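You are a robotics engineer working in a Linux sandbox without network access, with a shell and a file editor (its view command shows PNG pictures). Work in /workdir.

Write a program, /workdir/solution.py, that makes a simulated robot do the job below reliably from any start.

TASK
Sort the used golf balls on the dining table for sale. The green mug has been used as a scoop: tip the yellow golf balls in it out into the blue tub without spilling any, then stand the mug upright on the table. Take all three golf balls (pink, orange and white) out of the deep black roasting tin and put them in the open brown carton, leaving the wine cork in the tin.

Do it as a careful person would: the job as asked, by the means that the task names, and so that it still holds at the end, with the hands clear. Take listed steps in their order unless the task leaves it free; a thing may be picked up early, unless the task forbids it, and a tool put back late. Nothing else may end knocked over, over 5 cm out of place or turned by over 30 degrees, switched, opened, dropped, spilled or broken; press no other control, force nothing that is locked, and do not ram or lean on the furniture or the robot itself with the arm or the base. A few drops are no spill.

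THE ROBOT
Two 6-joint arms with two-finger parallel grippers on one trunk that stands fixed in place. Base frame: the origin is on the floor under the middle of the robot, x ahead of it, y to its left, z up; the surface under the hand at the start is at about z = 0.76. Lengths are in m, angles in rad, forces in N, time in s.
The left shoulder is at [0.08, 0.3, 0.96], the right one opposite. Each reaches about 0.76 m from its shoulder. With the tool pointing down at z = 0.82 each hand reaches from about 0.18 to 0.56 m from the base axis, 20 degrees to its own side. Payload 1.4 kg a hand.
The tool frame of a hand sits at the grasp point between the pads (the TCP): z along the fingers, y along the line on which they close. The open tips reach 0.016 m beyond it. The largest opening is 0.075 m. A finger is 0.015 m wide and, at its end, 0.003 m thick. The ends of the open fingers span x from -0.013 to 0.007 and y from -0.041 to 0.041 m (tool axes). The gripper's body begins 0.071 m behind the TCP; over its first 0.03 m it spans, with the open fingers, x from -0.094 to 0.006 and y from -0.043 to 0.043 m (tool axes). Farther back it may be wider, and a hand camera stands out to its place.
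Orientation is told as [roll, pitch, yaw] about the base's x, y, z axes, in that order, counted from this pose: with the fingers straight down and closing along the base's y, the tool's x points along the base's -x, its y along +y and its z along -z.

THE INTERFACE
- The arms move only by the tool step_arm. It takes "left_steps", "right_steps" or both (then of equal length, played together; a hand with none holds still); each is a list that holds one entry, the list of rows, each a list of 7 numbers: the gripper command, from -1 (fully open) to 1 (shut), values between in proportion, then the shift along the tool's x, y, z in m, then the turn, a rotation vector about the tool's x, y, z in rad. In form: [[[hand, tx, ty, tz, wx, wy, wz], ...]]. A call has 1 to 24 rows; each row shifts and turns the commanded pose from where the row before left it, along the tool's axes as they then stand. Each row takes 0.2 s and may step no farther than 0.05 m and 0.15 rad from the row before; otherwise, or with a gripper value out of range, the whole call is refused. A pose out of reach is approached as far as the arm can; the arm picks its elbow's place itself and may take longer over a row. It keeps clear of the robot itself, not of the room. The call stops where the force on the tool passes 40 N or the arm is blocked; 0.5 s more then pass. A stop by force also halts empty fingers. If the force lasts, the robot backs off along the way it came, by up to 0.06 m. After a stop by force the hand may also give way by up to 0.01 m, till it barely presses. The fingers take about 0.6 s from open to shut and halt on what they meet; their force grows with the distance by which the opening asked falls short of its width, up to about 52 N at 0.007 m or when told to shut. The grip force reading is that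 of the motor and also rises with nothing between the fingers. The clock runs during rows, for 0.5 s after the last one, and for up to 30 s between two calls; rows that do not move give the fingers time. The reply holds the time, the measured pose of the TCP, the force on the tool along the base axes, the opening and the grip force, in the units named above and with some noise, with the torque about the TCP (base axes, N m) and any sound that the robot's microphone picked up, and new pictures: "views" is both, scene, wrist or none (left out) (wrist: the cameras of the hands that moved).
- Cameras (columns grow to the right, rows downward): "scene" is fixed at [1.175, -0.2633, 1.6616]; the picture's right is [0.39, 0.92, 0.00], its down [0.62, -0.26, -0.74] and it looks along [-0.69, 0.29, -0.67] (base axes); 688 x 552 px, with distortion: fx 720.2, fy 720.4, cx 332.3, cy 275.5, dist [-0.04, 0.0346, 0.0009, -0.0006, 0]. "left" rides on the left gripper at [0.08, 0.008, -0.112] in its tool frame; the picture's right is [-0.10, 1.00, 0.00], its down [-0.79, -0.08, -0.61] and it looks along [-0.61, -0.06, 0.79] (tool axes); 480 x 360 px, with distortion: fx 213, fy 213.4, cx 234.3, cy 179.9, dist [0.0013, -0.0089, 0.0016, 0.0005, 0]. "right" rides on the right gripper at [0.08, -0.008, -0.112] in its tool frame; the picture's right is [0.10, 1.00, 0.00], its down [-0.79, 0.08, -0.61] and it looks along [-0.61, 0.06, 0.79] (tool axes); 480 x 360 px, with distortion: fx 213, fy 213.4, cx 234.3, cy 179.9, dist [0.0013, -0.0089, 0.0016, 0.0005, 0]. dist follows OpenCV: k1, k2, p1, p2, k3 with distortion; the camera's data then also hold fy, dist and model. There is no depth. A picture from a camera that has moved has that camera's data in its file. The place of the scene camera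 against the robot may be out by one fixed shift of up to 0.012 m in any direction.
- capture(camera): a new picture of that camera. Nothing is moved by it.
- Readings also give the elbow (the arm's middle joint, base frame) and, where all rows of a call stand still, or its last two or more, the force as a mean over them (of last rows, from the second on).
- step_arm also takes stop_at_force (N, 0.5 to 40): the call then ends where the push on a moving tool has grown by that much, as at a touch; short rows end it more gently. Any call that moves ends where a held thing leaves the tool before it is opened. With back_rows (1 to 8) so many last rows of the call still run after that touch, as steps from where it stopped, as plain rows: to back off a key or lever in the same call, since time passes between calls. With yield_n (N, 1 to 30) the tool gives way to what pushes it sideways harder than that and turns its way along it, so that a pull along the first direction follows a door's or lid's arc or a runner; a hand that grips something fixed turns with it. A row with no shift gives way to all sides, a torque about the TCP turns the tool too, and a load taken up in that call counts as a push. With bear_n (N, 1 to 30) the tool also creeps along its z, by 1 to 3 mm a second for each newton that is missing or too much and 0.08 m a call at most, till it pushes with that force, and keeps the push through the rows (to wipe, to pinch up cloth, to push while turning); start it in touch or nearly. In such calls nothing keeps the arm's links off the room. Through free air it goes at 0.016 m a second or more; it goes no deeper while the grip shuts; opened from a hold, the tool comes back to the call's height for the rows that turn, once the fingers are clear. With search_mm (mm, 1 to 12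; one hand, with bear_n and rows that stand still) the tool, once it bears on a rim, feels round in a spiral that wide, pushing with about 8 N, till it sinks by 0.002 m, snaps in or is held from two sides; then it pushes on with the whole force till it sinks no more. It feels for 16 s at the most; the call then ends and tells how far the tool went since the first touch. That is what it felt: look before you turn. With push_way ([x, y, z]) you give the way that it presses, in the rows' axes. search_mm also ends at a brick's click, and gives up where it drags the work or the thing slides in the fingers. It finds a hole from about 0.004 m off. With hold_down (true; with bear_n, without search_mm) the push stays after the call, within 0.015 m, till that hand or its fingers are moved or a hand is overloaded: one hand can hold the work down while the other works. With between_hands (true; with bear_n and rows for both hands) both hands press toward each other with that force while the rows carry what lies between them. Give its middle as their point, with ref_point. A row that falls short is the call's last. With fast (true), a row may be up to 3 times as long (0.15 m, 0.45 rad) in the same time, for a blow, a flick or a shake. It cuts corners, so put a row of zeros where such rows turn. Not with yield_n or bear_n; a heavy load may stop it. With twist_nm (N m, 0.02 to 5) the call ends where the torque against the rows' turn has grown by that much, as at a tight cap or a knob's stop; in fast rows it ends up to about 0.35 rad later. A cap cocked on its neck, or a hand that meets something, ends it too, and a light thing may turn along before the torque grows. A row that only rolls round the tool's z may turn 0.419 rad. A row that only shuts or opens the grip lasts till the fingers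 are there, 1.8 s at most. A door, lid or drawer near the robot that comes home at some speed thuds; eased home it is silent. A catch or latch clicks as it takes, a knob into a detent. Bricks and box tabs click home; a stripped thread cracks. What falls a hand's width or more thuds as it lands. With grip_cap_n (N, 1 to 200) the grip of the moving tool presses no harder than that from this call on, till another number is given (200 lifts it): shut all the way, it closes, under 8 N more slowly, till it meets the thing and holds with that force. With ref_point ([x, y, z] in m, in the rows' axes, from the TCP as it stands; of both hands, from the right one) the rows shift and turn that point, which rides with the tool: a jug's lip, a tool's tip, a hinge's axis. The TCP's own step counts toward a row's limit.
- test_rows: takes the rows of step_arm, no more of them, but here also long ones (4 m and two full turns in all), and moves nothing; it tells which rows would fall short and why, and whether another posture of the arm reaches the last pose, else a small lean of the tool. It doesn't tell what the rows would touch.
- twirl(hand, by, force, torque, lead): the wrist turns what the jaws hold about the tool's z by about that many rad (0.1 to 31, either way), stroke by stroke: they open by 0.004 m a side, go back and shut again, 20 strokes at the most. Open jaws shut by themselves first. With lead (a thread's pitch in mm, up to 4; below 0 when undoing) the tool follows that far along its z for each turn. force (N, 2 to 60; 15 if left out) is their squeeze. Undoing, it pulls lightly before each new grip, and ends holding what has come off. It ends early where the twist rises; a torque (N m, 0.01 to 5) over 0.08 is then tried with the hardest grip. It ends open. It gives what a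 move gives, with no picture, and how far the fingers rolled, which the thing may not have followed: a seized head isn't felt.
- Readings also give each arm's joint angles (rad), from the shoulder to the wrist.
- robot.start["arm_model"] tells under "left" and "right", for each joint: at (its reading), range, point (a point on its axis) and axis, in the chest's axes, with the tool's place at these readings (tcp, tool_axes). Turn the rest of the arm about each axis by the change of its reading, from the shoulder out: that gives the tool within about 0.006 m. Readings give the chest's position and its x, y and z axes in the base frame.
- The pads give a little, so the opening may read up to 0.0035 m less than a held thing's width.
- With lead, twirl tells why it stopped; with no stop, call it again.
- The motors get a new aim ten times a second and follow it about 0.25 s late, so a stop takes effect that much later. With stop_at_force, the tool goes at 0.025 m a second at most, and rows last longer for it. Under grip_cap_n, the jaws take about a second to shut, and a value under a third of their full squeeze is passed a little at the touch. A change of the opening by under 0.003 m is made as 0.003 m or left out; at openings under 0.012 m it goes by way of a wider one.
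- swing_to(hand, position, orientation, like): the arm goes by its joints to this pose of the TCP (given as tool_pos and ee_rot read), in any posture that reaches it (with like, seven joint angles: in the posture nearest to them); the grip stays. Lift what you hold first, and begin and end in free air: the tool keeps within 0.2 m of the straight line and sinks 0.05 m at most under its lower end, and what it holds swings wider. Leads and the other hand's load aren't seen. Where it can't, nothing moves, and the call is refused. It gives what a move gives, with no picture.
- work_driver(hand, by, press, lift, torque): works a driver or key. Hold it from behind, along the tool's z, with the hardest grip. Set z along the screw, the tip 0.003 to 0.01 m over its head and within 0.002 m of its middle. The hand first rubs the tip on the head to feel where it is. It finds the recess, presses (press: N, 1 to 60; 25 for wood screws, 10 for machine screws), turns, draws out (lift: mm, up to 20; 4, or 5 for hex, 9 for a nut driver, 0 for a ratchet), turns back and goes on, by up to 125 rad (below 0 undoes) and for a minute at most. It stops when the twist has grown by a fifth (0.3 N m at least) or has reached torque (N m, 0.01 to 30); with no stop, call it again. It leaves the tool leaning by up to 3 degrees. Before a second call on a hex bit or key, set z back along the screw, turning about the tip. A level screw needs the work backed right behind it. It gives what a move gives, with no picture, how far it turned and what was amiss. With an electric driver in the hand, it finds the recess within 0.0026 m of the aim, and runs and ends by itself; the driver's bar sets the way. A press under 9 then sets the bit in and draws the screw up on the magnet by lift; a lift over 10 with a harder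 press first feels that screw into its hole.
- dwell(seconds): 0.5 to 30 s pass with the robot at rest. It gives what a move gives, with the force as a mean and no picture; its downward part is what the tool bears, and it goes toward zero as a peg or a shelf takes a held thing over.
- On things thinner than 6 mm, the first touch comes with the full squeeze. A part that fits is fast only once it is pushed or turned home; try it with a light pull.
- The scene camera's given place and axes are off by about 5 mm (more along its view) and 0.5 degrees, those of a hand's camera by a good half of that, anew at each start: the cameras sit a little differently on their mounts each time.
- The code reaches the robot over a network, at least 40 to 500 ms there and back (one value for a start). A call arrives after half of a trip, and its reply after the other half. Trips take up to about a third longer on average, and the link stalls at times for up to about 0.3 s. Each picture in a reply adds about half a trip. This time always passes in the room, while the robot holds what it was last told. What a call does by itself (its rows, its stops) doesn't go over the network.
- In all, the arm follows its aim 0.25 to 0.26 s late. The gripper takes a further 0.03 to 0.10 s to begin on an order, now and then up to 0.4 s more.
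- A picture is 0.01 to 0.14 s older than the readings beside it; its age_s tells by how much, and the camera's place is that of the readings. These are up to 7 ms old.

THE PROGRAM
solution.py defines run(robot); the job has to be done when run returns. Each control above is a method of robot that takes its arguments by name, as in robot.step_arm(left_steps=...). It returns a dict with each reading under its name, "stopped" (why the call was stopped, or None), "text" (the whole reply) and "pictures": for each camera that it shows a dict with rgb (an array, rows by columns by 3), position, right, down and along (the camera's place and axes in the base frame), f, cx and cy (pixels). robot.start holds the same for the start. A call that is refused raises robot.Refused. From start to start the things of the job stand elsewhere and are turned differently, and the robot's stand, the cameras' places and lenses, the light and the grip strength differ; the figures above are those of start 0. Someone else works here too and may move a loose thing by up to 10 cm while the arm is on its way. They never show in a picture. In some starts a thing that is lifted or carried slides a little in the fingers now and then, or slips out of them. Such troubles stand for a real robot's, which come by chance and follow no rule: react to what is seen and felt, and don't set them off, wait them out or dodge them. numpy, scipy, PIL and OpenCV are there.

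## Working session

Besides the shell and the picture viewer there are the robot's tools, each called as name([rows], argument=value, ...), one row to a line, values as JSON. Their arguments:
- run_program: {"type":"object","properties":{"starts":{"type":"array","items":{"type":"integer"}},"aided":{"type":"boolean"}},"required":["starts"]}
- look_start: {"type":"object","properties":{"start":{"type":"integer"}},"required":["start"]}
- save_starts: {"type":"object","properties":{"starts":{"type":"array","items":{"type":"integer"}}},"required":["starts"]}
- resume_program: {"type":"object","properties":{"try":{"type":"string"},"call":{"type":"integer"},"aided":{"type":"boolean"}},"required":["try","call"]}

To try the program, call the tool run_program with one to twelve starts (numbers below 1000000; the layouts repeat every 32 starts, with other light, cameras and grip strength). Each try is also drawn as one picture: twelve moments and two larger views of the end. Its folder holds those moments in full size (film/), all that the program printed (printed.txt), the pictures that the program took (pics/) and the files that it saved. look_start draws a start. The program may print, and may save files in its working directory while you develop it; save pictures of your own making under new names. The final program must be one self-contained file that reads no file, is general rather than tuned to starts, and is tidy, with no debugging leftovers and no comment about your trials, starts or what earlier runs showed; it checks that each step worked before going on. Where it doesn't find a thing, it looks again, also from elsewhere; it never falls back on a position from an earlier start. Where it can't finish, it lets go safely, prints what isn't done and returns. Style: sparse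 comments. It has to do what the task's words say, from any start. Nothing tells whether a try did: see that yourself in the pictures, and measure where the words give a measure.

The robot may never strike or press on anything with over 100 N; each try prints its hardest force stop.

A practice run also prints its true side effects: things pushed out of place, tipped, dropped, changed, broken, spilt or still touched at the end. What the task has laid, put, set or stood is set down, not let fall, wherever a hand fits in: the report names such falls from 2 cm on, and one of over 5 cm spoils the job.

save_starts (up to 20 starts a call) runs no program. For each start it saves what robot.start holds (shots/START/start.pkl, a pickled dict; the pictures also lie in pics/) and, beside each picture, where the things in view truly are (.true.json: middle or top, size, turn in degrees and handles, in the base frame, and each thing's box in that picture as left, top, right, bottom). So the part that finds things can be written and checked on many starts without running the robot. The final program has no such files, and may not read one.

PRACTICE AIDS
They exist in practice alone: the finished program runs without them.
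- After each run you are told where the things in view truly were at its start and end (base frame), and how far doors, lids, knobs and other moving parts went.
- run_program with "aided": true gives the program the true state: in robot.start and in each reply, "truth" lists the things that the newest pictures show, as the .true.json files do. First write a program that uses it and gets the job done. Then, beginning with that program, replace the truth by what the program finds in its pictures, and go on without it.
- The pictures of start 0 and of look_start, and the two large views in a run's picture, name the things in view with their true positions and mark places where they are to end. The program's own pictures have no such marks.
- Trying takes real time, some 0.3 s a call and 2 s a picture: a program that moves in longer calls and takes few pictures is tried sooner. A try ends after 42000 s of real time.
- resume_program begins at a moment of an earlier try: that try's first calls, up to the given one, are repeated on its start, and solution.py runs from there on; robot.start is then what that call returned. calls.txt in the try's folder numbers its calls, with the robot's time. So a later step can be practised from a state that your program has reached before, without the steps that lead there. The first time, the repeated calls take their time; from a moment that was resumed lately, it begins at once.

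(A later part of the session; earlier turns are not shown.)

```bash
cd /workdir; mkdir -p dev; cat > dev/sheet.py <<'E'
import pickle,sys,numpy as np,cv2
for g in range(0,32,8):
    ims=[]
    for i in range(g,g+8):
        s=pickle.load(open(f'shots/{i}/start.pkl','rb'))
        im=s['pictures']['scene']['rgb'][:,:,::-1].copy()
        cv2.putText(im,str(i),(10,40),0,1.3,(0,0,255),3)
        ims.append(cv2.resize(im,(516,414),interpolation=cv2.INTER_AREA))
    cv2.imwrite(f'dev/sheet{g//8}.png',np.vstack([np.hstack(ims[:4]),np.hstack(ims[4:])]))
E
python3 dev/sheet.py
python3 - <<'E'
import json,pickle,numpy as np
for i in range(32):
    t=json.load(open(f'/workdir/shots/{i}/pics/000_scene.true.json'))['things']
    s=pickle.load(open(f'/workdir/shots/{i}/start.pkl','rb'))
    print('==',i,'cam',s['pictures']['scene']['position'],s['pictures']['scene']['f'],s['left_tool_pos'],s['chest position'])
    for o in t:
        n=o['name']
        if any(k in n for k in ['mug','tub','golf','carton','tin','cork','table']):
            print('   ',n,o.get('centre',o.get('top')),o.get('size'),o.get('yaw'),o.get('handles',''))
E
```

```text
== 0 cam [ 1.175  -0.2633  1.6616] 720.2 [0.3967, 0.3013, 0.8847] [-0.0001, -0.0001, 0.96]
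    mug [0.522, -0.235, 0.807] [0.116, 0.078, 0.095] 180.0 [[0.469, -0.235, 0.815]]
    clean-ball tub [0.572, 0.028, 0.782] [0.13, 0.13, 0.045] 173.0 
    muddy golf ball [0.543, -0.222, 0.788] [0.043, 0.043, 0.043] -77.0 
    golf ball [0.537, -0.248, 0.822] [0.043, 0.043, 0.043] 21.0 
    dining table [0.496, 0.015, 0.76] [1.1, 0.23] -90.0 
    muddy golf ball [0.426, 0.215, 0.785] [0.043, 0.043, 0.043] -90.0 
    sale carton [0.421, -0.065, 0.782] [0.14, 0.1, 0.045] -90.0 
    muddy golf ball [0.566, 0.215, 0.785] [0.043, 0.043, 0.043] -90.0 
    muddy golf ball [0.496, 0.215, 0.785] [0.043, 0.043, 0.043] -90.0 
    roasting tin [0.493, 0.215, 0.797] [0.2, 0.286, 0.075] -90.0 
    wine cork [0.606, 0.15, 0.786] [0.024, 0.024, 0.044] -90.0 
== 1 cam [ 0.6324 -1.0029  2.0406] 645.2 [0.3938, 0.2972, 0.8869] [-0.0001, 0.0, 0.9601]
    mug [0.541, -0.341, 0.807] [0.116, 0.078, 0.095] 174.0 [[0.488, -0.336, 0.815]]
    clean-ball tub [0.58, -0.174, 0.782] [0.13, 0.13, 0.045] -96.0 
    muddy golf ball [0.563, -0.331, 0.788] [0.043, 0.043, 0.043] -82.0 
    golf ball [0.554, -0.355, 0.822] [0.043, 0.043, 0.043] 15.0 
    dining table [0.538, -0.089, 0.76] [1.1, 0.23] -96.0 
    muddy golf ball [0.489, 0.117, 0.785] [0.043, 0.043, 0.043] -96.0 
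    sale carton [0.449, -0.13, 0.782] [0.14, 0.1, 0.045] -90.0 
    muddy golf ball [0.628, 0.103, 0.785] [0.043, 0.043, 0.043] -96.0 
    muddy golf ball [0.558, 0.11, 0.785] [0.043, 0.043, 0.043] -96.0 
    roasting tin [0.555, 0.11, 0.797] [0.2, 0.286, 0.075] -96.0 
    wine cork [0.661, 0.034, 0.786] [0.024, 0.024, 0.044] -96.0 
    muddy golf ball [0.765, 0.346, 0.784] [0.043, 0.043, 0.043] -10.0 
== 2 cam [ 0.8301 -0.6952  1.7003] 477.4 [0.3983, 0.3011, 0.8851] [-0.0003, 0.0001, 0.96]
    mug [0.586, -0.249, 0.807] [0.116, 0.078, 0.095] -179.0 [[0.533, -0.25, 0.815]]
    clean-ball tub [0.619, -0.077, 0.782] [0.13, 0.13, 0.045] -94.0 
    muddy golf ball [0.607, -0.237, 0.788] [0.043, 0.043, 0.043] -76.0 
    golf ball [0.601, -0.262, 0.822] [0.043, 0.043, 0.043] 22.0 
    dining table [0.555, 0.0, 0.76] [1.1, 0.23] -89.0 
    muddy golf ball [0.481, 0.199, 0.785] [0.043, 0.043, 0.043] -89.0 
    sale carton [0.481, -0.081, 0.782] [0.14, 0.1, 0.045] -89.0 
    muddy golf ball [0.621, 0.201, 0.785] [0.043, 0.043, 0.043] -89.0 
    muddy golf ball [0.551, 0.2, 0.785] [0.043, 0.043, 0.043] -89.0 
    roasting tin [0.548, 0.2, 0.797] [0.2, 0.286, 0.075] -89.0 
    wine cork [0.662, 0.137, 0.786] [0.024, 0.024, 0.044] -89.0 
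    muddy golf ball [0.73, 0.459, 0.784] [0.043, 0.043, 0.043] -4.0 
== 3 cam [ 0.9143 -0.4371  1.823 ] 513.6 [0.3981, 0.3027, 0.8852] [-0.0002, 0.0001, 0.9598]
    mug [0.563, -0.233, 0.807] [0.116, 0.078, 0.095] 178.0 [[0.509, -0.231, 0.815]]
    clean-ball tub [0.603, -0.043, 0.782] [0.13, 0.13, 0.045] 1.0 
    muddy golf ball [0.584, -0.221, 0.788] [0.043, 0.043, 0.043] -79.0 
    golf ball [0.577, -0.246, 0.822] [0.043, 0.043, 0.043] 19.0 
    dining table [0.544, 0.018, 0.76] [1.1, 0.23] -92.0 
    muddy golf ball [0.481, 0.22, 0.785] [0.043, 0.043, 0.043] -92.0 
    sale carton [0.466, -0.059, 0.782] [0.14, 0.1, 0.045] -92.0 
    muddy golf ball [0.621, 0.215, 0.785] [0.043, 0.043, 0.043] -92.0 
    muddy golf ball [0.551, 0.218, 0.785] [0.043, 0.043, 0.043] -92.0 
    roasting tin [0.548, 0.218, 0.797] [0.2, 0.286, 0.075] -92.0 
    wine cork [0.659, 0.149, 0.786] [0.024, 0.024, 0.044] -92.0 
    muddy golf ball [0.743, 0.467, 0.784] [0.043, 0.043, 0.043] -7.0 
== 4 cam [1.0821 0.1122 1.7876] 699.6 [0.3955, 0.3033, 0.8857] [-0.0001, 0.0001, 0.9598]
    mug [0.531, -0.239, 0.807] [0.116, 0.078, 0.095] -177.0 [[0.478, -0.242, 0.815]]
    clean-ball tub [0.556, -0.112, 0.782] [0.13, 0.13, 0.045] 7.0 
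    muddy golf ball [0.551, -0.225, 0.788] [0.043, 0.043, 0.043] -74.0 
    golf ball [0.547, -0.251, 0.822] [0.043, 0.043, 0.043] 24.0 
    dining table [0.491, 0.01, 0.76] [1.1, 0.23] -87.0 
    muddy golf ball [0.41, 0.205, 0.785] [0.043, 0.043, 0.043] -87.0 
    sale carton [0.42, -0.074, 0.782] [0.14, 0.1, 0.045] -87.0 
    muddy golf ball [0.55, 0.213, 0.785] [0.043, 0.043, 0.043] -87.0 
    muddy golf ball [0.48, 0.209, 0.785] [0.043, 0.043, 0.043] -87.0 
    roasting tin [0.477, 0.209, 0.797] [0.2, 0.286, 0.075] -87.0 
    wine cork [0.593, 0.15, 0.786] [0.024, 0.024, 0.044] -87.0 
    muddy golf ball [0.649, 0.475, 0.784] [0.043, 0.043, 0.043] -2.0 
== 5 cam [1.0861 0.2746 1.7661] 672.1 [0.3984, 0.3006, 0.8847] [0.0, -0.0, 0.9599]
    mug [0.53, -0.248, 0.807] [0.116, 0.078, 0.095] 178.0 [[0.477, -0.246, 0.815]]
    clean-ball tub [0.584, 0.012, 0.782] [0.13, 0.13, 0.045] -177.0 
    golf ball [0.545, -0.261, 0.822] [0.043, 0.043, 0.043] 19.0 
    dining table [0.511, 0.003, 0.76] [1.1, 0.23] -92.0 
    muddy golf ball [0.447, 0.205, 0.785] [0.043, 0.043, 0.043] -92.0 
    sale carton [0.434, -0.075, 0.782] [0.14, 0.1, 0.045] -92.0 
    muddy golf ball [0.587, 0.201, 0.785] [0.043, 0.043, 0.043] -92.0 
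    muddy golf ball [0.517, 0.203, 0.785] [0.043, 0.043, 0.043] -92.0 
    roasting tin [0.514, 0.203, 0.797] [0.2, 0.286, 0.075] -92.0 
    wine cork [0.625, 0.134, 0.786] [0.024, 0.024, 0.044] -92.0 
    muddy golf ball [0.708, 0.453, 0.784] [0.043, 0.043, 0.043] -6.0 
== 6 cam [ 0.8954 -0.8649  1.4927] 720.2 [0.3987, 0.3022, 0.8847] [0.0001, 0.0002, 0.9601]
    mug [0.504, -0.33, 0.807] [0.116, 0.078, 0.095] 174.0 [[0.451, -0.325, 0.815]]
    clean-ball tub [0.555, -0.135, 0.782] [0.13, 0.13, 0.045] 89.0 
    golf ball [0.518, -0.345, 0.822] [0.043, 0.043, 0.043] 15.0 
    dining table [0.502, -0.079, 0.76] [1.1, 0.23] -96.0 
    muddy golf ball [0.453, 0.127, 0.785] [0.043, 0.043, 0.043] -96.0 
    sale carton [0.42, -0.151, 0.782] [0.14, 0.1, 0.045] -96.0 
    muddy golf ball [0.592, 0.113, 0.785] [0.043, 0.043, 0.043] -96.0 
    muddy golf ball [0.522, 0.12, 0.785] [0.043, 0.043, 0.043] -96.0 
    roasting tin [0.519, 0.121, 0.797] [0.2, 0.286, 0.075] -96.0 
    muddy golf ball [0.73, 0.357, 0.784] [0.043, 0.043, 0.043] -10.0 
    wine cork [0.625, 0.045, 0.786] [0.024, 0.024, 0.044] -96.0 
== 7 cam [ 0.8068 -0.4237  1.8497] 509.0 [0.3958, 0.2972, 0.8843] [-0.0, -0.0, 0.9602]
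    mug [0.523, -0.205, 0.807] [0.116, 0.078, 0.095] 179.0 [[0.469, -0.204, 0.815]]
    clean-ball tub [0.575, 0.056, 0.782] [0.13, 0.13, 0.045] -2.0 
    muddy golf ball [0.544, -0.194, 0.788] [0.043, 0.043, 0.043] -78.0 
    golf ball [0.538, -0.219, 0.822] [0.043, 0.043, 0.043] 19.0 
    dining table [0.502, 0.045, 0.76] [1.1, 0.23] -91.0 
    muddy golf ball [0.437, 0.247, 0.785] [0.043, 0.043, 0.043] -91.0 
    sale carton [0.425, -0.033, 0.782] [0.14, 0.1, 0.045] -91.0 
    muddy golf ball [0.577, 0.243, 0.785] [0.043, 0.043, 0.043] -91.0 
    muddy golf ball [0.507, 0.245, 0.785] [0.043, 0.043, 0.043] -91.0 
    roasting tin [0.504, 0.245, 0.797] [0.2, 0.286, 0.075] -91.0 
    wine cork [0.615, 0.177, 0.786] [0.024, 0.024, 0.044] -91.0 
== 8 cam [ 0.6507 -0.6885  1.7215] 482.9 [0.3969, 0.3031, 0.8853] [-0.0, -0.0, 0.9598]
    mug [0.559, -0.201, 0.807] [0.116, 0.078, 0.095] -178.0 [[0.505, -0.202, 0.815]]
    clean-ball tub [0.586, 0.047, 0.782] [0.13, 0.13, 0.045] 97.0 
    muddy golf ball [0.579, -0.188, 0.788] [0.043, 0.043, 0.043] -75.0 
    golf ball [0.574, -0.213, 0.822] [0.043, 0.043, 0.043] 22.0 
    dining table [0.524, 0.048, 0.76] [1.1, 0.23] -88.0 
    muddy golf ball [0.448, 0.246, 0.785] [0.043, 0.043, 0.043] -88.0 
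    sale carton [0.452, -0.034, 0.782] [0.14, 0.1, 0.045] -88.0 
    muddy golf ball [0.588, 0.251, 0.785] [0.043, 0.043, 0.043] -88.0 
    muddy golf ball [0.518, 0.248, 0.785] [0.043, 0.043, 0.043] -88.0 
    roasting tin [0.515, 0.248, 0.797] [0.2, 0.286, 0.075] -88.0 
    wine cork [0.63, 0.187, 0.786] [0.024, 0.024, 0.044] -88.0 
== 9 cam [ 1.0423 -0.2544  1.8229] 720.2 [0.3963, 0.2994, 0.8848] [-0.0, 0.0001, 0.9599]
    mug [0.537, -0.266, 0.807] [0.116, 0.078, 0.095] 174.0 [[0.483, -0.261, 0.815]]
    clean-ball tub [0.6, -0.017, 0.782] [0.13, 0.13, 0.045] -4.0 
    muddy golf ball [0.559, -0.256, 0.788] [0.043, 0.043, 0.043] -83.0 
    golf ball [0.55, -0.281, 0.822] [0.043, 0.043, 0.043] 15.0 
    dining table [0.536, -0.015, 0.76] [1.1, 0.23] -96.0 
    muddy golf ball [0.487, 0.191, 0.785] [0.043, 0.043, 0.043] -96.0 
    sale carton [0.445, -0.075, 0.782] [0.14, 0.1, 0.045] -96.0 
    muddy golf ball [0.626, 0.177, 0.785] [0.043, 0.043, 0.043] -96.0 
    muddy golf ball [0.556, 0.184, 0.785] [0.043, 0.043, 0.043] -96.0 
    roasting tin [0.553, 0.184, 0.797] [0.2, 0.286, 0.075] -96.0 
    wine cork [0.659, 0.108, 0.786] [0.024, 0.024, 0.044] -96.0 
    muddy golf ball [0.765, 0.42, 0.784] [0.043, 0.043, 0.043] -11.0 
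== 10 cam [ 1.1061 -0.2374  1.7919] 720.2 [0.3979, 0.3004, 0.8864] [-0.0001, -0.0002, 0.9599]
    mug [0.578, -0.231, 0.807] [0.116, 0.078, 0.095] 179.0 [[0.525, -0.23, 0.815]]
    clean-ball tub [0.638, 0.027, 0.782] [0.13, 0.13, 0.045] -5.0 
    muddy golf ball [0.6, -0.219, 0.788] [0.043, 0.043, 0.043] -78.0 
    golf ball [0.593, -0.244, 0.822] [0.043, 0.043, 0.043] 20.0 
    dining table [0.554, 0.019, 0.76] [1.1, 0.23] -91.0 
    muddy golf ball [0.487, 0.22, 0.785] [0.043, 0.043, 0.043] -91.0 
    sale carton [0.484, -0.084, 0.782] [0.14, 0.1, 0.045] -90.0 
    muddy golf ball [0.627, 0.218, 0.785] [0.043, 0.043, 0.043] -91.0 
    muddy golf ball [0.557, 0.219, 0.785] [0.043, 0.043, 0.043] -91.0 
    roasting tin [0.554, 0.219, 0.797] [0.2, 0.286, 0.075] -91.0 
    wine cork [0.666, 0.153, 0.786] [0.024, 0.024, 0.044] -91.0 
    muddy golf ball [0.743, 0.473, 0.784] [0.043, 0.043, 0.043] -5.0 
== 11 cam [ 0.9173 -0.6091  1.6793] 482.5 [0.396, 0.3027, 0.8846] [-0.0, -0.0001, 0.96]
    mug [0.58, -0.202, 0.807] [0.116, 0.078, 0.095] -175.0 [[0.527, -0.207, 0.815]]
    clean-ball tub [0.602, -0.066, 0.782] [0.13, 0.13, 0.045] -170.0 
    muddy golf ball [0.6, -0.188, 0.788] [0.043, 0.043, 0.043] -72.0 
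    golf ball [0.596, -0.214, 0.822] [0.043, 0.043, 0.043] 26.0 
    dining table [0.531, 0.045, 0.76] [1.1, 0.23] -85.0 
    muddy golf ball [0.443, 0.238, 0.785] [0.043, 0.043, 0.043] -85.0 
    sale carton [0.463, -0.042, 0.782] [0.14, 0.1, 0.045] -85.0 
    muddy golf ball [0.583, 0.25, 0.785] [0.043, 0.043, 0.043] -85.0 
    muddy golf ball [0.513, 0.244, 0.785] [0.043, 0.043, 0.043] -85.0 
    roasting tin [0.51, 0.244, 0.797] [0.2, 0.286, 0.075] -85.0 
    wine cork [0.628, 0.189, 0.786] [0.024, 0.024, 0.044] -85.0 
== 12 cam [ 0.7234 -0.7928  2.1298] 648.0 [0.3975, 0.2972, 0.885] [0.0001, 0.0, 0.9601]
    mug [0.53, -0.277, 0.807] [0.116, 0.078, 0.095] 173.0 [[0.477, -0.271, 0.815]]
    clean-ball tub [0.573, -0.111, 0.782] [0.13, 0.13, 0.045] -97.0 
    muddy golf ball [0.553, -0.267, 0.788] [0.043, 0.043, 0.043] -83.0 
    golf ball [0.544, -0.291, 0.822] [0.043, 0.043, 0.043] 14.0 
    dining table [0.532, -0.025, 0.76] [1.1, 0.23] -97.0 
    muddy golf ball [0.485, 0.181, 0.785] [0.043, 0.043, 0.043] -97.0 
    sale carton [0.441, -0.091, 0.782] [0.14, 0.1, 0.045] -99.0 
    muddy golf ball [0.624, 0.165, 0.785] [0.043, 0.043, 0.043] -97.0 
    muddy golf ball [0.555, 0.173, 0.785] [0.043, 0.043, 0.043] -97.0 
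    roasting tin [0.552, 0.174, 0.797] [0.2, 0.286, 0.075] -97.0 
    wine cork [0.657, 0.096, 0.786] [0.024, 0.024, 0.044] -97.0 
    muddy golf ball [0.766, 0.407, 0.784] [0.043, 0.043, 0.043] -11.0 
== 13 cam [ 0.7156 -1.1499  1.8162] 674.1 [0.3973, 0.3036, 0.8843] [0.0001, 0.0, 0.9599]
    mug [0.498, -0.311, 0.807] [0.116, 0.078, 0.095] 175.0 [[0.445, -0.306, 0.815]]
    clean-ball tub [0.537, -0.144, 0.782] [0.13, 0.13, 0.045] -95.0 
    golf ball [0.512, -0.326, 0.822] [0.043, 0.043, 0.043] 15.0 
    dining table [0.495, -0.06, 0.76] [1.1, 0.23] -95.0 
    muddy golf ball [0.444, 0.146, 0.785] [0.043, 0.043, 0.043] -95.0 
    sale carton [0.405, -0.098, 0.782] [0.14, 0.1, 0.045] 87.0 
    muddy golf ball [0.583, 0.133, 0.785] [0.043, 0.043, 0.043] -95.0 
    muddy golf ball [0.514, 0.139, 0.785] [0.043, 0.043, 0.043] -95.0 
    roasting tin [0.511, 0.14, 0.797] [0.2, 0.286, 0.075] -95.0 
    wine cork [0.617, 0.064, 0.786] [0.024, 0.024, 0.044] -95.0 
    muddy golf ball [0.72, 0.377, 0.784] [0.043, 0.043, 0.043] -10.0 
== 14 cam [0.756  0.4436 1.8528] 567.5 [0.3963, 0.3002, 0.885] [0.0001, -0.0001, 0.9599]
    mug [0.496, -0.308, 0.807] [0.116, 0.078, 0.095] 176.0 [[0.443, -0.304, 0.815]]
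    clean-ball tub [0.531, -0.14, 0.782] [0.13, 0.13, 0.045] -94.0 
    golf ball [0.51, -0.322, 0.822] [0.043, 0.043, 0.043] 17.0 
    dining table [0.486, -0.057, 0.76] [1.1, 0.23] -94.0 
    muddy golf ball [0.43, 0.147, 0.785] [0.043, 0.043, 0.043] -94.0 
    sale carton [0.393, -0.11, 0.782] [0.14, 0.1, 0.045] 87.0 
    muddy golf ball [0.57, 0.138, 0.785] [0.043, 0.043, 0.043] -94.0 
    muddy golf ball [0.5, 0.143, 0.785] [0.043, 0.043, 0.043] -94.0 
    roasting tin [0.497, 0.143, 0.797] [0.2, 0.286, 0.075] -94.0 
    wine cork [0.605, 0.07, 0.786] [0.024, 0.024, 0.044] -94.0 
    muddy golf ball [0.7, 0.386, 0.784] [0.043, 0.043, 0.043] -9.0 
== 15 cam [ 0.8814 -0.8973  2.0466] 641.2 [0.3975, 0.2992, 0.8856] [-0.0, -0.0002, 0.96]
    mug [0.548, -0.333, 0.807] [0.116, 0.078, 0.095] 176.0 [[0.494, -0.328, 0.815]]
    clean-ball tub [0.595, -0.151, 0.782] [0.13, 0.13, 0.045] -89.0 
    muddy golf ball [0.57, -0.322, 0.788] [0.043, 0.043, 0.043] -81.0 
    golf ball [0.562, -0.347, 0.822] [0.043, 0.043, 0.043] 16.0 
    dining table [0.54, -0.081, 0.76] [1.1, 0.23] -94.0 
    muddy golf ball [0.486, 0.124, 0.785] [0.043, 0.043, 0.043] -94.0 
    sale carton [0.459, -0.155, 0.782] [0.14, 0.1, 0.045] -94.0 
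    muddy golf ball [0.626, 0.113, 0.785] [0.043, 0.043, 0.043] -94.0 
    muddy golf ball [0.556, 0.118, 0.785] [0.043, 0.043, 0.043] -94.0 
    roasting tin [0.553, 0.118, 0.797] [0.2, 0.286, 0.075] -94.0 
    muddy golf ball [0.758, 0.359, 0.784] [0.043, 0.043, 0.043] -9.0 
    wine cork [0.661, 0.045, 0.786] [0.024, 0.024, 0.044] -94.0 
== 16 cam [ 0.866  -0.544   1.7492] 491.0 [0.3977, 0.302, 0.8856] [0.0001, -0.0001, 0.96]
    mug [0.542, -0.208, 0.807] [0.116, 0.078, 0.095] -178.0 [[0.489, -0.209, 0.815]]
    clean-ball tub [0.567, 0.023, 0.782] [0.13, 0.13, 0.045] -89.0 
    muddy golf ball [0.563, -0.195, 0.788] [0.043, 0.043, 0.043] -75.0 
    golf ball [0.557, -0.22, 0.822] [0.043, 0.043, 0.043] 22.0 
    dining table [0.508, 0.041, 0.76] [1.1, 0.23] -88.0 
    muddy golf ball [0.433, 0.239, 0.785] [0.043, 0.043, 0.043] -88.0 
    sale carton [0.436, -0.041, 0.782] [0.14, 0.1, 0.045] -88.0 
    muddy golf ball [0.573, 0.243, 0.785] [0.043, 0.043, 0.043] -88.0 
    muddy golf ball [0.503, 0.241, 0.785] [0.043, 0.043, 0.043] -88.0 
    roasting tin [0.5, 0.241, 0.797] [0.2, 0.286, 0.075] -88.0 
    wine cork [0.615, 0.179, 0.786] [0.024, 0.024, 0.044] -88.0 
== 17 cam [ 1.2186 -0.2305  1.5804] 720.2 [0.3971, 0.2994, 0.8841] [0.0001, 0.0001, 0.96]
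    mug [0.524, -0.192, 0.807] [0.116, 0.078, 0.095] -177.0 [[0.47, -0.195, 0.815]]
    clean-ball tub [0.549, -0.037, 0.782] [0.13, 0.13, 0.045] 95.0 
    golf ball [0.539, -0.204, 0.822] [0.043, 0.043, 0.043] 23.0 
    dining table [0.484, 0.056, 0.76] [1.1, 0.23] -87.0 
    muddy golf ball [0.404, 0.253, 0.785] [0.043, 0.043, 0.043] -87.0 
    sale carton [0.399, 0.036, 0.782] [0.14, 0.1, 0.045] -87.0 
    muddy golf ball [0.544, 0.26, 0.785] [0.043, 0.043, 0.043] -87.0 
    muddy golf ball [0.474, 0.256, 0.785] [0.043, 0.043, 0.043] -87.0 
    roasting tin [0.471, 0.256, 0.797] [0.2, 0.286, 0.075] -87.0 
    wine cork [0.587, 0.197, 0.786] [0.024, 0.024, 0.044] -87.0 
== 18 cam [ 0.9673 -0.6537  1.5857] 720.2 [0.3934, 0.2996, 0.8919] [-0.0001, 0.0001, 0.9601]
    mug [0.529, -0.225, 0.807] [0.116, 0.078, 0.095] 177.0 [[0.476, -0.222, 0.815]]
    clean-ball tub [0.574, -0.033, 0.782] [0.13, 0.13, 0.045] 83.0 
    muddy golf ball [0.551, -0.214, 0.788] [0.043, 0.043, 0.043] -80.0 
    golf ball [0.543, -0.239, 0.822] [0.043, 0.043, 0.043] 17.0 
    dining table [0.516, 0.026, 0.76] [1.1, 0.23] -93.0 
    muddy golf ball [0.457, 0.23, 0.785] [0.043, 0.043, 0.043] -93.0 
    sale carton [0.437, -0.049, 0.782] [0.14, 0.1, 0.045] -93.0 
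    muddy golf ball [0.597, 0.222, 0.785] [0.043, 0.043, 0.043] -93.0 
    muddy golf ball [0.527, 0.226, 0.785] [0.043, 0.043, 0.043] -93.0 
    roasting tin [0.524, 0.226, 0.797] [0.2, 0.286, 0.075] -93.0 
    wine cork [0.633, 0.155, 0.786] [0.024, 0.024, 0.044] -93.0 
== 19 cam [1.0646 0.602  1.5552] 713.4 [0.3977, 0.2994, 0.8847] [0.0, 0.0001, 0.9599]
    mug [0.551, -0.281, 0.807] [0.116, 0.078, 0.095] 180.0 [[0.497, -0.281, 0.815]]
    clean-ball tub [0.585, -0.108, 0.782] [0.13, 0.13, 0.045] -178.0 
    golf ball [0.566, -0.294, 0.822] [0.043, 0.043, 0.043] 20.0 
    dining table [0.524, -0.031, 0.76] [1.1, 0.23] -90.0 
    muddy golf ball [0.455, 0.169, 0.785] [0.043, 0.043, 0.043] -90.0 
    sale carton [0.449, -0.111, 0.782] [0.14, 0.1, 0.045] -90.0 
    muddy golf ball [0.595, 0.169, 0.785] [0.043, 0.043, 0.043] -90.0 
    muddy golf ball [0.525, 0.169, 0.785] [0.043, 0.043, 0.043] -90.0 
    roasting tin [0.522, 0.169, 0.797] [0.2, 0.286, 0.075] -90.0 
    wine cork [0.635, 0.104, 0.786] [0.024, 0.024, 0.044] -90.0 
== 20 cam [ 1.232  -0.2893  1.5856] 720.2 [0.3985, 0.3004, 0.8848] [-0.0001, -0.0001, 0.9599]
    mug [0.54, -0.229, 0.807] [0.116, 0.078, 0.095] 180.0 [[0.487, -0.229, 0.815]]
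    clean-ball tub [0.564, -0.06, 0.782] [0.13, 0.13, 0.045] -90.0 
    golf ball [0.555, -0.243, 0.822] [0.043, 0.043, 0.043] 20.0 
    dining table [0.514, 0.021, 0.76] [1.1, 0.23] -90.0 
    muddy golf ball [0.445, 0.221, 0.785] [0.043, 0.043, 0.043] -90.0 
    sale carton [0.432, -0.054, 0.782] [0.14, 0.1, 0.045] -89.0 
    muddy golf ball [0.585, 0.22, 0.785] [0.043, 0.043, 0.043] -90.0 
    muddy golf ball [0.515, 0.221, 0.785] [0.043, 0.043, 0.043] -90.0 
    roasting tin [0.512, 0.221, 0.797] [0.2, 0.286, 0.075] -90.0 
    wine cork [0.625, 0.155, 0.786] [0.024, 0.024, 0.044] -90.0 
    muddy golf ball [0.7, 0.476, 0.784] [0.043, 0.043, 0.043] -5.0 
== 21 cam [ 1.0359 -0.6002  1.6473] 720.2 [0.3981, 0.2973, 0.8856] [0.0, 0.0, 0.96]
    mug [0.55, -0.274, 0.807] [0.116, 0.078, 0.095] 176.0 [[0.497, -0.27, 0.815]]
    clean-ball tub [0.593, -0.145, 0.782] [0.13, 0.13, 0.045] -179.0 
    muddy golf ball [0.572, -0.263, 0.788] [0.043, 0.043, 0.043] -81.0 
    golf ball [0.564, -0.288, 0.822] [0.043, 0.043, 0.043] 17.0 
    dining table [0.541, -0.022, 0.76] [1.1, 0.23] -94.0 
    muddy golf ball [0.485, 0.182, 0.785] [0.043, 0.043, 0.043] -94.0 
    sale carton [0.46, -0.097, 0.782] [0.14, 0.1, 0.045] -94.0 
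    muddy golf ball [0.625, 0.172, 0.785] [0.043, 0.043, 0.043] -94.0 
    muddy golf ball [0.555, 0.177, 0.785] [0.043, 0.043, 0.043] -94.0 
    roasting tin [0.552, 0.177, 0.797] [0.2, 0.286, 0.075] -94.0 
    wine cork [0.66, 0.105, 0.786] [0.024, 0.024, 0.044] -94.0 
    muddy golf ball [0.755, 0.42, 0.784] [0.043, 0.043, 0.043] -9.0 
== 22 cam [ 0.9169 -0.3971  1.8344] 498.7 [0.3969, 0.3009, 0.8852] [0.0001, -0.0001, 0.9601]
    mug [0.59, -0.206, 0.807] [0.116, 0.078, 0.095] -175.0 [[0.536, -0.211, 0.815]]
    clean-ball tub [0.597, 0.019, 0.782] [0.13, 0.13, 0.045] 9.0 
    muddy golf ball [0.609, -0.192, 0.788] [0.043, 0.043, 0.043] -71.0 
    golf ball [0.606, -0.218, 0.822] [0.043, 0.043, 0.043] 26.0 
    dining table [0.539, 0.04, 0.76] [1.1, 0.23] -85.0 
    muddy golf ball [0.451, 0.233, 0.785] [0.043, 0.043, 0.043] -85.0 
    sale carton [0.472, -0.046, 0.782] [0.14, 0.1, 0.045] -85.0 
    muddy golf ball [0.59, 0.246, 0.785] [0.043, 0.043, 0.043] -85.0 
    muddy golf ball [0.52, 0.24, 0.785] [0.043, 0.043, 0.043] -85.0 
    roasting tin [0.517, 0.239, 0.797] [0.2, 0.286, 0.075] -85.0 
    wine cork [0.636, 0.185, 0.786] [0.024, 0.024, 0.044] -85.0 
    muddy golf ball [0.679, 0.512, 0.784] [0.043, 0.043, 0.043] 1.0 
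== 23 cam [0.9793 0.3838 1.793 ] 687.2 [0.3972, 0.3029, 0.8848] [0.0001, -0.0002, 0.9601]
    mug [0.556, -0.262, 0.807] [0.116, 0.078, 0.095] -178.0 [[0.502, -0.265, 0.815]]
    clean-ball tub [0.572, -0.091, 0.782] [0.13, 0.13, 0.045] -88.0 
    golf ball [0.571, -0.275, 0.822] [0.043, 0.043, 0.043] 23.0 
    dining table [0.518, -0.014, 0.76] [1.1, 0.23] -88.0 
    muddy golf ball [0.44, 0.183, 0.785] [0.043, 0.043, 0.043] -88.0 
    sale carton [0.439, -0.078, 0.782] [0.14, 0.1, 0.045] -84.0 
    muddy golf ball [0.58, 0.189, 0.785] [0.043, 0.043, 0.043] -88.0 
    muddy golf ball [0.51, 0.186, 0.785] [0.043, 0.043, 0.043] -88.0 
    roasting tin [0.507, 0.186, 0.797] [0.2, 0.286, 0.075] -88.0 
    wine cork [0.622, 0.126, 0.786] [0.024, 0.024, 0.044] -88.0 
== 24 cam [ 1.0337 -0.4375  1.7357] 720.2 [0.3976, 0.3, 0.8852] [0.0, -0.0001, 0.96]
    mug [0.564, -0.22, 0.807] [0.116, 0.078, 0.095] 178.0 [[0.51, -0.218, 0.815]]
    clean-ball tub [0.603, 0.006, 0.782] [0.13, 0.13, 0.045] 178.0 
    muddy golf ball [0.585, -0.208, 0.788] [0.043, 0.043, 0.043] -79.0 
    golf ball [0.578, -0.234, 0.822] [0.043, 0.043, 0.043] 19.0 
    dining table [0.544, 0.031, 0.76] [1.1, 0.23] -92.0 
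    muddy golf ball [0.48, 0.233, 0.785] [0.043, 0.043, 0.043] -92.0 
    sale carton [0.467, -0.047, 0.782] [0.14, 0.1, 0.045] -92.0 
    muddy golf ball [0.62, 0.228, 0.785] [0.043, 0.043, 0.043] -92.0 
    muddy golf ball [0.55, 0.231, 0.785] [0.043, 0.043, 0.043] -92.0 
    roasting tin [0.547, 0.231, 0.797] [0.2, 0.286, 0.075] -92.0 
    wine cork [0.658, 0.162, 0.786] [0.024, 0.024, 0.044] -92.0 
== 25 cam [ 0.943  -0.6109  1.6753] 720.2 [0.3932, 0.3022, 0.8906] [0.0, -0.0, 0.9599]
    mug [0.544, -0.245, 0.807] [0.116, 0.078, 0.095] -180.0 [[0.491, -0.245, 0.815]]
    clean-ball tub [0.574, -0.069, 0.782] [0.13, 0.13, 0.045] -92.0 
    muddy golf ball [0.565, -0.232, 0.788] [0.043, 0.043, 0.043] -77.0 
    golf ball [0.559, -0.258, 0.822] [0.043, 0.043, 0.043] 21.0 
    dining table [0.516, 0.005, 0.76] [1.1, 0.23] -90.0 
    muddy golf ball [0.445, 0.205, 0.785] [0.043, 0.043, 0.043] -90.0 
    sale carton [0.441, -0.075, 0.782] [0.14, 0.1, 0.045] -90.0 
    muddy golf ball [0.585, 0.205, 0.785] [0.043, 0.043, 0.043] -90.0 
    muddy golf ball [0.515, 0.205, 0.785] [0.043, 0.043, 0.043] -90.0 
    roasting tin [0.512, 0.205, 0.797] [0.2, 0.286, 0.075] -90.0 
    wine cork [0.625, 0.141, 0.786] [0.024, 0.024, 0.044] -90.0 
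    muddy golf ball [0.697, 0.462, 0.784] [0.043, 0.043, 0.043] -4.0 
== 26 cam [ 0.9787 -0.5073  1.777 ] 720.2 [0.3972, 0.3027, 0.8854] [0.0, 0.0001, 0.9599]
    mug [0.502, -0.352, 0.807] [0.116, 0.078, 0.095] 173.0 [[0.448, -0.345, 0.815]]
    clean-ball tub [0.564, -0.097, 0.782] [0.13, 0.13, 0.045] 84.0 
    muddy golf ball [0.524, -0.342, 0.788] [0.043, 0.043, 0.043] -84.0 
    golf ball [0.515, -0.367, 0.822] [0.043, 0.043, 0.043] 14.0 
    dining table [0.504, -0.1, 0.76] [1.1, 0.23] -97.0 
    muddy golf ball [0.459, 0.107, 0.785] [0.043, 0.043, 0.043] -97.0 
    sale carton [0.415, -0.184, 0.782] [0.14, 0.1, 0.045] 75.0 
    muddy golf ball [0.598, 0.09, 0.785] [0.043, 0.043, 0.043] -97.0 
    muddy golf ball [0.528, 0.098, 0.785] [0.043, 0.043, 0.043] -97.0 
    roasting tin [0.525, 0.099, 0.797] [0.2, 0.286, 0.075] -97.0 
    muddy golf ball [0.74, 0.331, 0.784] [0.043, 0.043, 0.043] -12.0 
    wine cork [0.63, 0.021, 0.786] [0.024, 0.024, 0.044] -97.0 
== 27 cam [ 0.8644 -0.3873  1.8537] 489.3 [0.3982, 0.3001, 0.8849] [-0.0001, 0.0001, 0.96]
    mug [0.584, -0.187, 0.807] [0.116, 0.078, 0.095] -173.0 [[0.531, -0.194, 0.815]]
    clean-ball tub [0.596, -0.003, 0.782] [0.13, 0.13, 0.045] 4.0 
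    muddy golf ball [0.603, -0.173, 0.788] [0.043, 0.043, 0.043] -70.0 
    golf ball [0.6, -0.199, 0.822] [0.043, 0.043, 0.043] 27.0 
    dining table [0.527, 0.058, 0.76] [1.1, 0.23] -83.0 
    muddy golf ball [0.434, 0.248, 0.785] [0.043, 0.043, 0.043] -83.0 
    sale carton [0.462, -0.031, 0.782] [0.14, 0.1, 0.045] -83.0 
    muddy golf ball [0.573, 0.265, 0.785] [0.043, 0.043, 0.043] -83.0 
    muddy golf ball [0.503, 0.256, 0.785] [0.043, 0.043, 0.043] -83.0 
    roasting tin [0.5, 0.256, 0.797] [0.2, 0.286, 0.075] -83.0 
    wine cork [0.62, 0.205, 0.786] [0.024, 0.024, 0.044] -83.0 
== 28 cam [ 1.4849 -0.2469  1.9129] 720.2 [0.3955, 0.2974, 0.8881] [0.0001, -0.0002, 0.9599]
    mug [0.564, -0.251, 0.807] [0.116, 0.078, 0.095] 178.0 [[0.51, -0.249, 0.815]]
    clean-ball tub [0.608, -0.02, 0.782] [0.13, 0.13, 0.045] -93.0 
    golf ball [0.578, -0.264, 0.822] [0.043, 0.043, 0.043] 18.0 
    dining table [0.546, 0.0, 0.76] [1.1, 0.23] -92.0 
    muddy golf ball [0.484, 0.203, 0.785] [0.043, 0.043, 0.043] -92.0 
    sale carton [0.468, -0.077, 0.782] [0.14, 0.1, 0.045] -92.0 
    muddy golf ball [0.624, 0.197, 0.785] [0.043, 0.043, 0.043] -92.0 
    muddy golf ball [0.554, 0.2, 0.785] [0.043, 0.043, 0.043] -92.0 
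    roasting tin [0.551, 0.2, 0.797] [0.2, 0.286, 0.075] -92.0 
    wine cork [0.661, 0.131, 0.786] [0.024, 0.024, 0.044] -92.0 
    muddy golf ball [0.747, 0.449, 0.784] [0.043, 0.043, 0.043] -7.0 
== 29 cam [ 1.0967 -0.4578  1.5863] 720.2 [0.3962, 0.3005, 0.8861] [0.0001, -0.0002, 0.96]
    mug [0.54, -0.172, 0.807] [0.116, 0.078, 0.095] -174.0 [[0.487, -0.178, 0.815]]
    clean-ball tub [0.553, 0.035, 0.782] [0.13, 0.13, 0.045] -80.0 
    muddy golf ball [0.56, -0.158, 0.788] [0.043, 0.043, 0.043] -71.0 
    golf ball [0.556, -0.184, 0.822] [0.043, 0.043, 0.043] 26.0 
    dining table [0.488, 0.074, 0.76] [1.1, 0.23] -84.0 
    muddy golf ball [0.399, 0.266, 0.785] [0.043, 0.043, 0.043] -84.0 
    sale carton [0.422, -0.013, 0.782] [0.14, 0.1, 0.045] -84.0 
    muddy golf ball [0.538, 0.28, 0.785] [0.043, 0.043, 0.043] -84.0 
    muddy golf ball [0.468, 0.273, 0.785] [0.043, 0.043, 0.043] -84.0 
    roasting tin [0.465, 0.272, 0.797] [0.2, 0.286, 0.075] -84.0 
    wine cork [0.584, 0.219, 0.786] [0.024, 0.024, 0.044] -84.0 
== 30 cam [ 0.8674 -0.4665  1.8119] 506.6 [0.3963, 0.3021, 0.8854] [-0.0001, 0.0001, 0.9601]
    mug [0.534, -0.225, 0.807] [0.116, 0.078, 0.095] 177.0 [[0.48, -0.223, 0.815]]
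    clean-ball tub [0.567, -0.087, 0.782] [0.13, 0.13, 0.045] 178.0 
    muddy golf ball [0.555, -0.214, 0.788] [0.043, 0.043, 0.043] -79.0 
    golf ball [0.548, -0.239, 0.822] [0.043, 0.043, 0.043] 18.0 
    dining table [0.518, 0.025, 0.76] [1.1, 0.23] -93.0 
    muddy golf ball [0.457, 0.228, 0.785] [0.043, 0.043, 0.043] -93.0 
    sale carton [0.439, -0.051, 0.782] [0.14, 0.1, 0.045] -93.0 
    muddy golf ball [0.596, 0.222, 0.785] [0.043, 0.043, 0.043] -93.0 
    muddy golf ball [0.527, 0.225, 0.785] [0.043, 0.043, 0.043] -93.0 
    roasting tin [0.524, 0.225, 0.797] [0.2, 0.286, 0.075] -93.0 
    wine cork [0.634, 0.156, 0.786] [0.024, 0.024, 0.044] -93.0 
== 31 cam [1.3407 0.1596 1.5163] 718.8 [0.3977, 0.3013, 0.8851] [0.0, -0.0, 0.96]
    mug [0.574, -0.135, 0.807] [0.116, 0.078, 0.095] -174.0 [[0.52, -0.141, 0.815]]
    clean-ball tub [0.582, 0.069, 0.782] [0.13, 0.13, 0.045] 97.0 
    golf ball [0.59, -0.147, 0.822] [0.043, 0.043, 0.043] 27.0 
    dining table [0.52, 0.11, 0.76] [1.1, 0.23] -84.0 
    muddy golf ball [0.429, 0.302, 0.785] [0.043, 0.043, 0.043] -84.0 
    sale carton [0.454, 0.023, 0.782] [0.14, 0.1, 0.045] -84.0 
    muddy golf ball [0.568, 0.317, 0.785] [0.043, 0.043, 0.043] -84.0 
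    muddy golf ball [0.498, 0.309, 0.785] [0.043, 0.043, 0.043] -84.0 
    roasting tin [0.495, 0.309, 0.797] [0.2, 0.286, 0.075] -84.0 
    wine cork [0.614, 0.256, 0.786] [0.024, 0.024, 0.044] -84.0 
```

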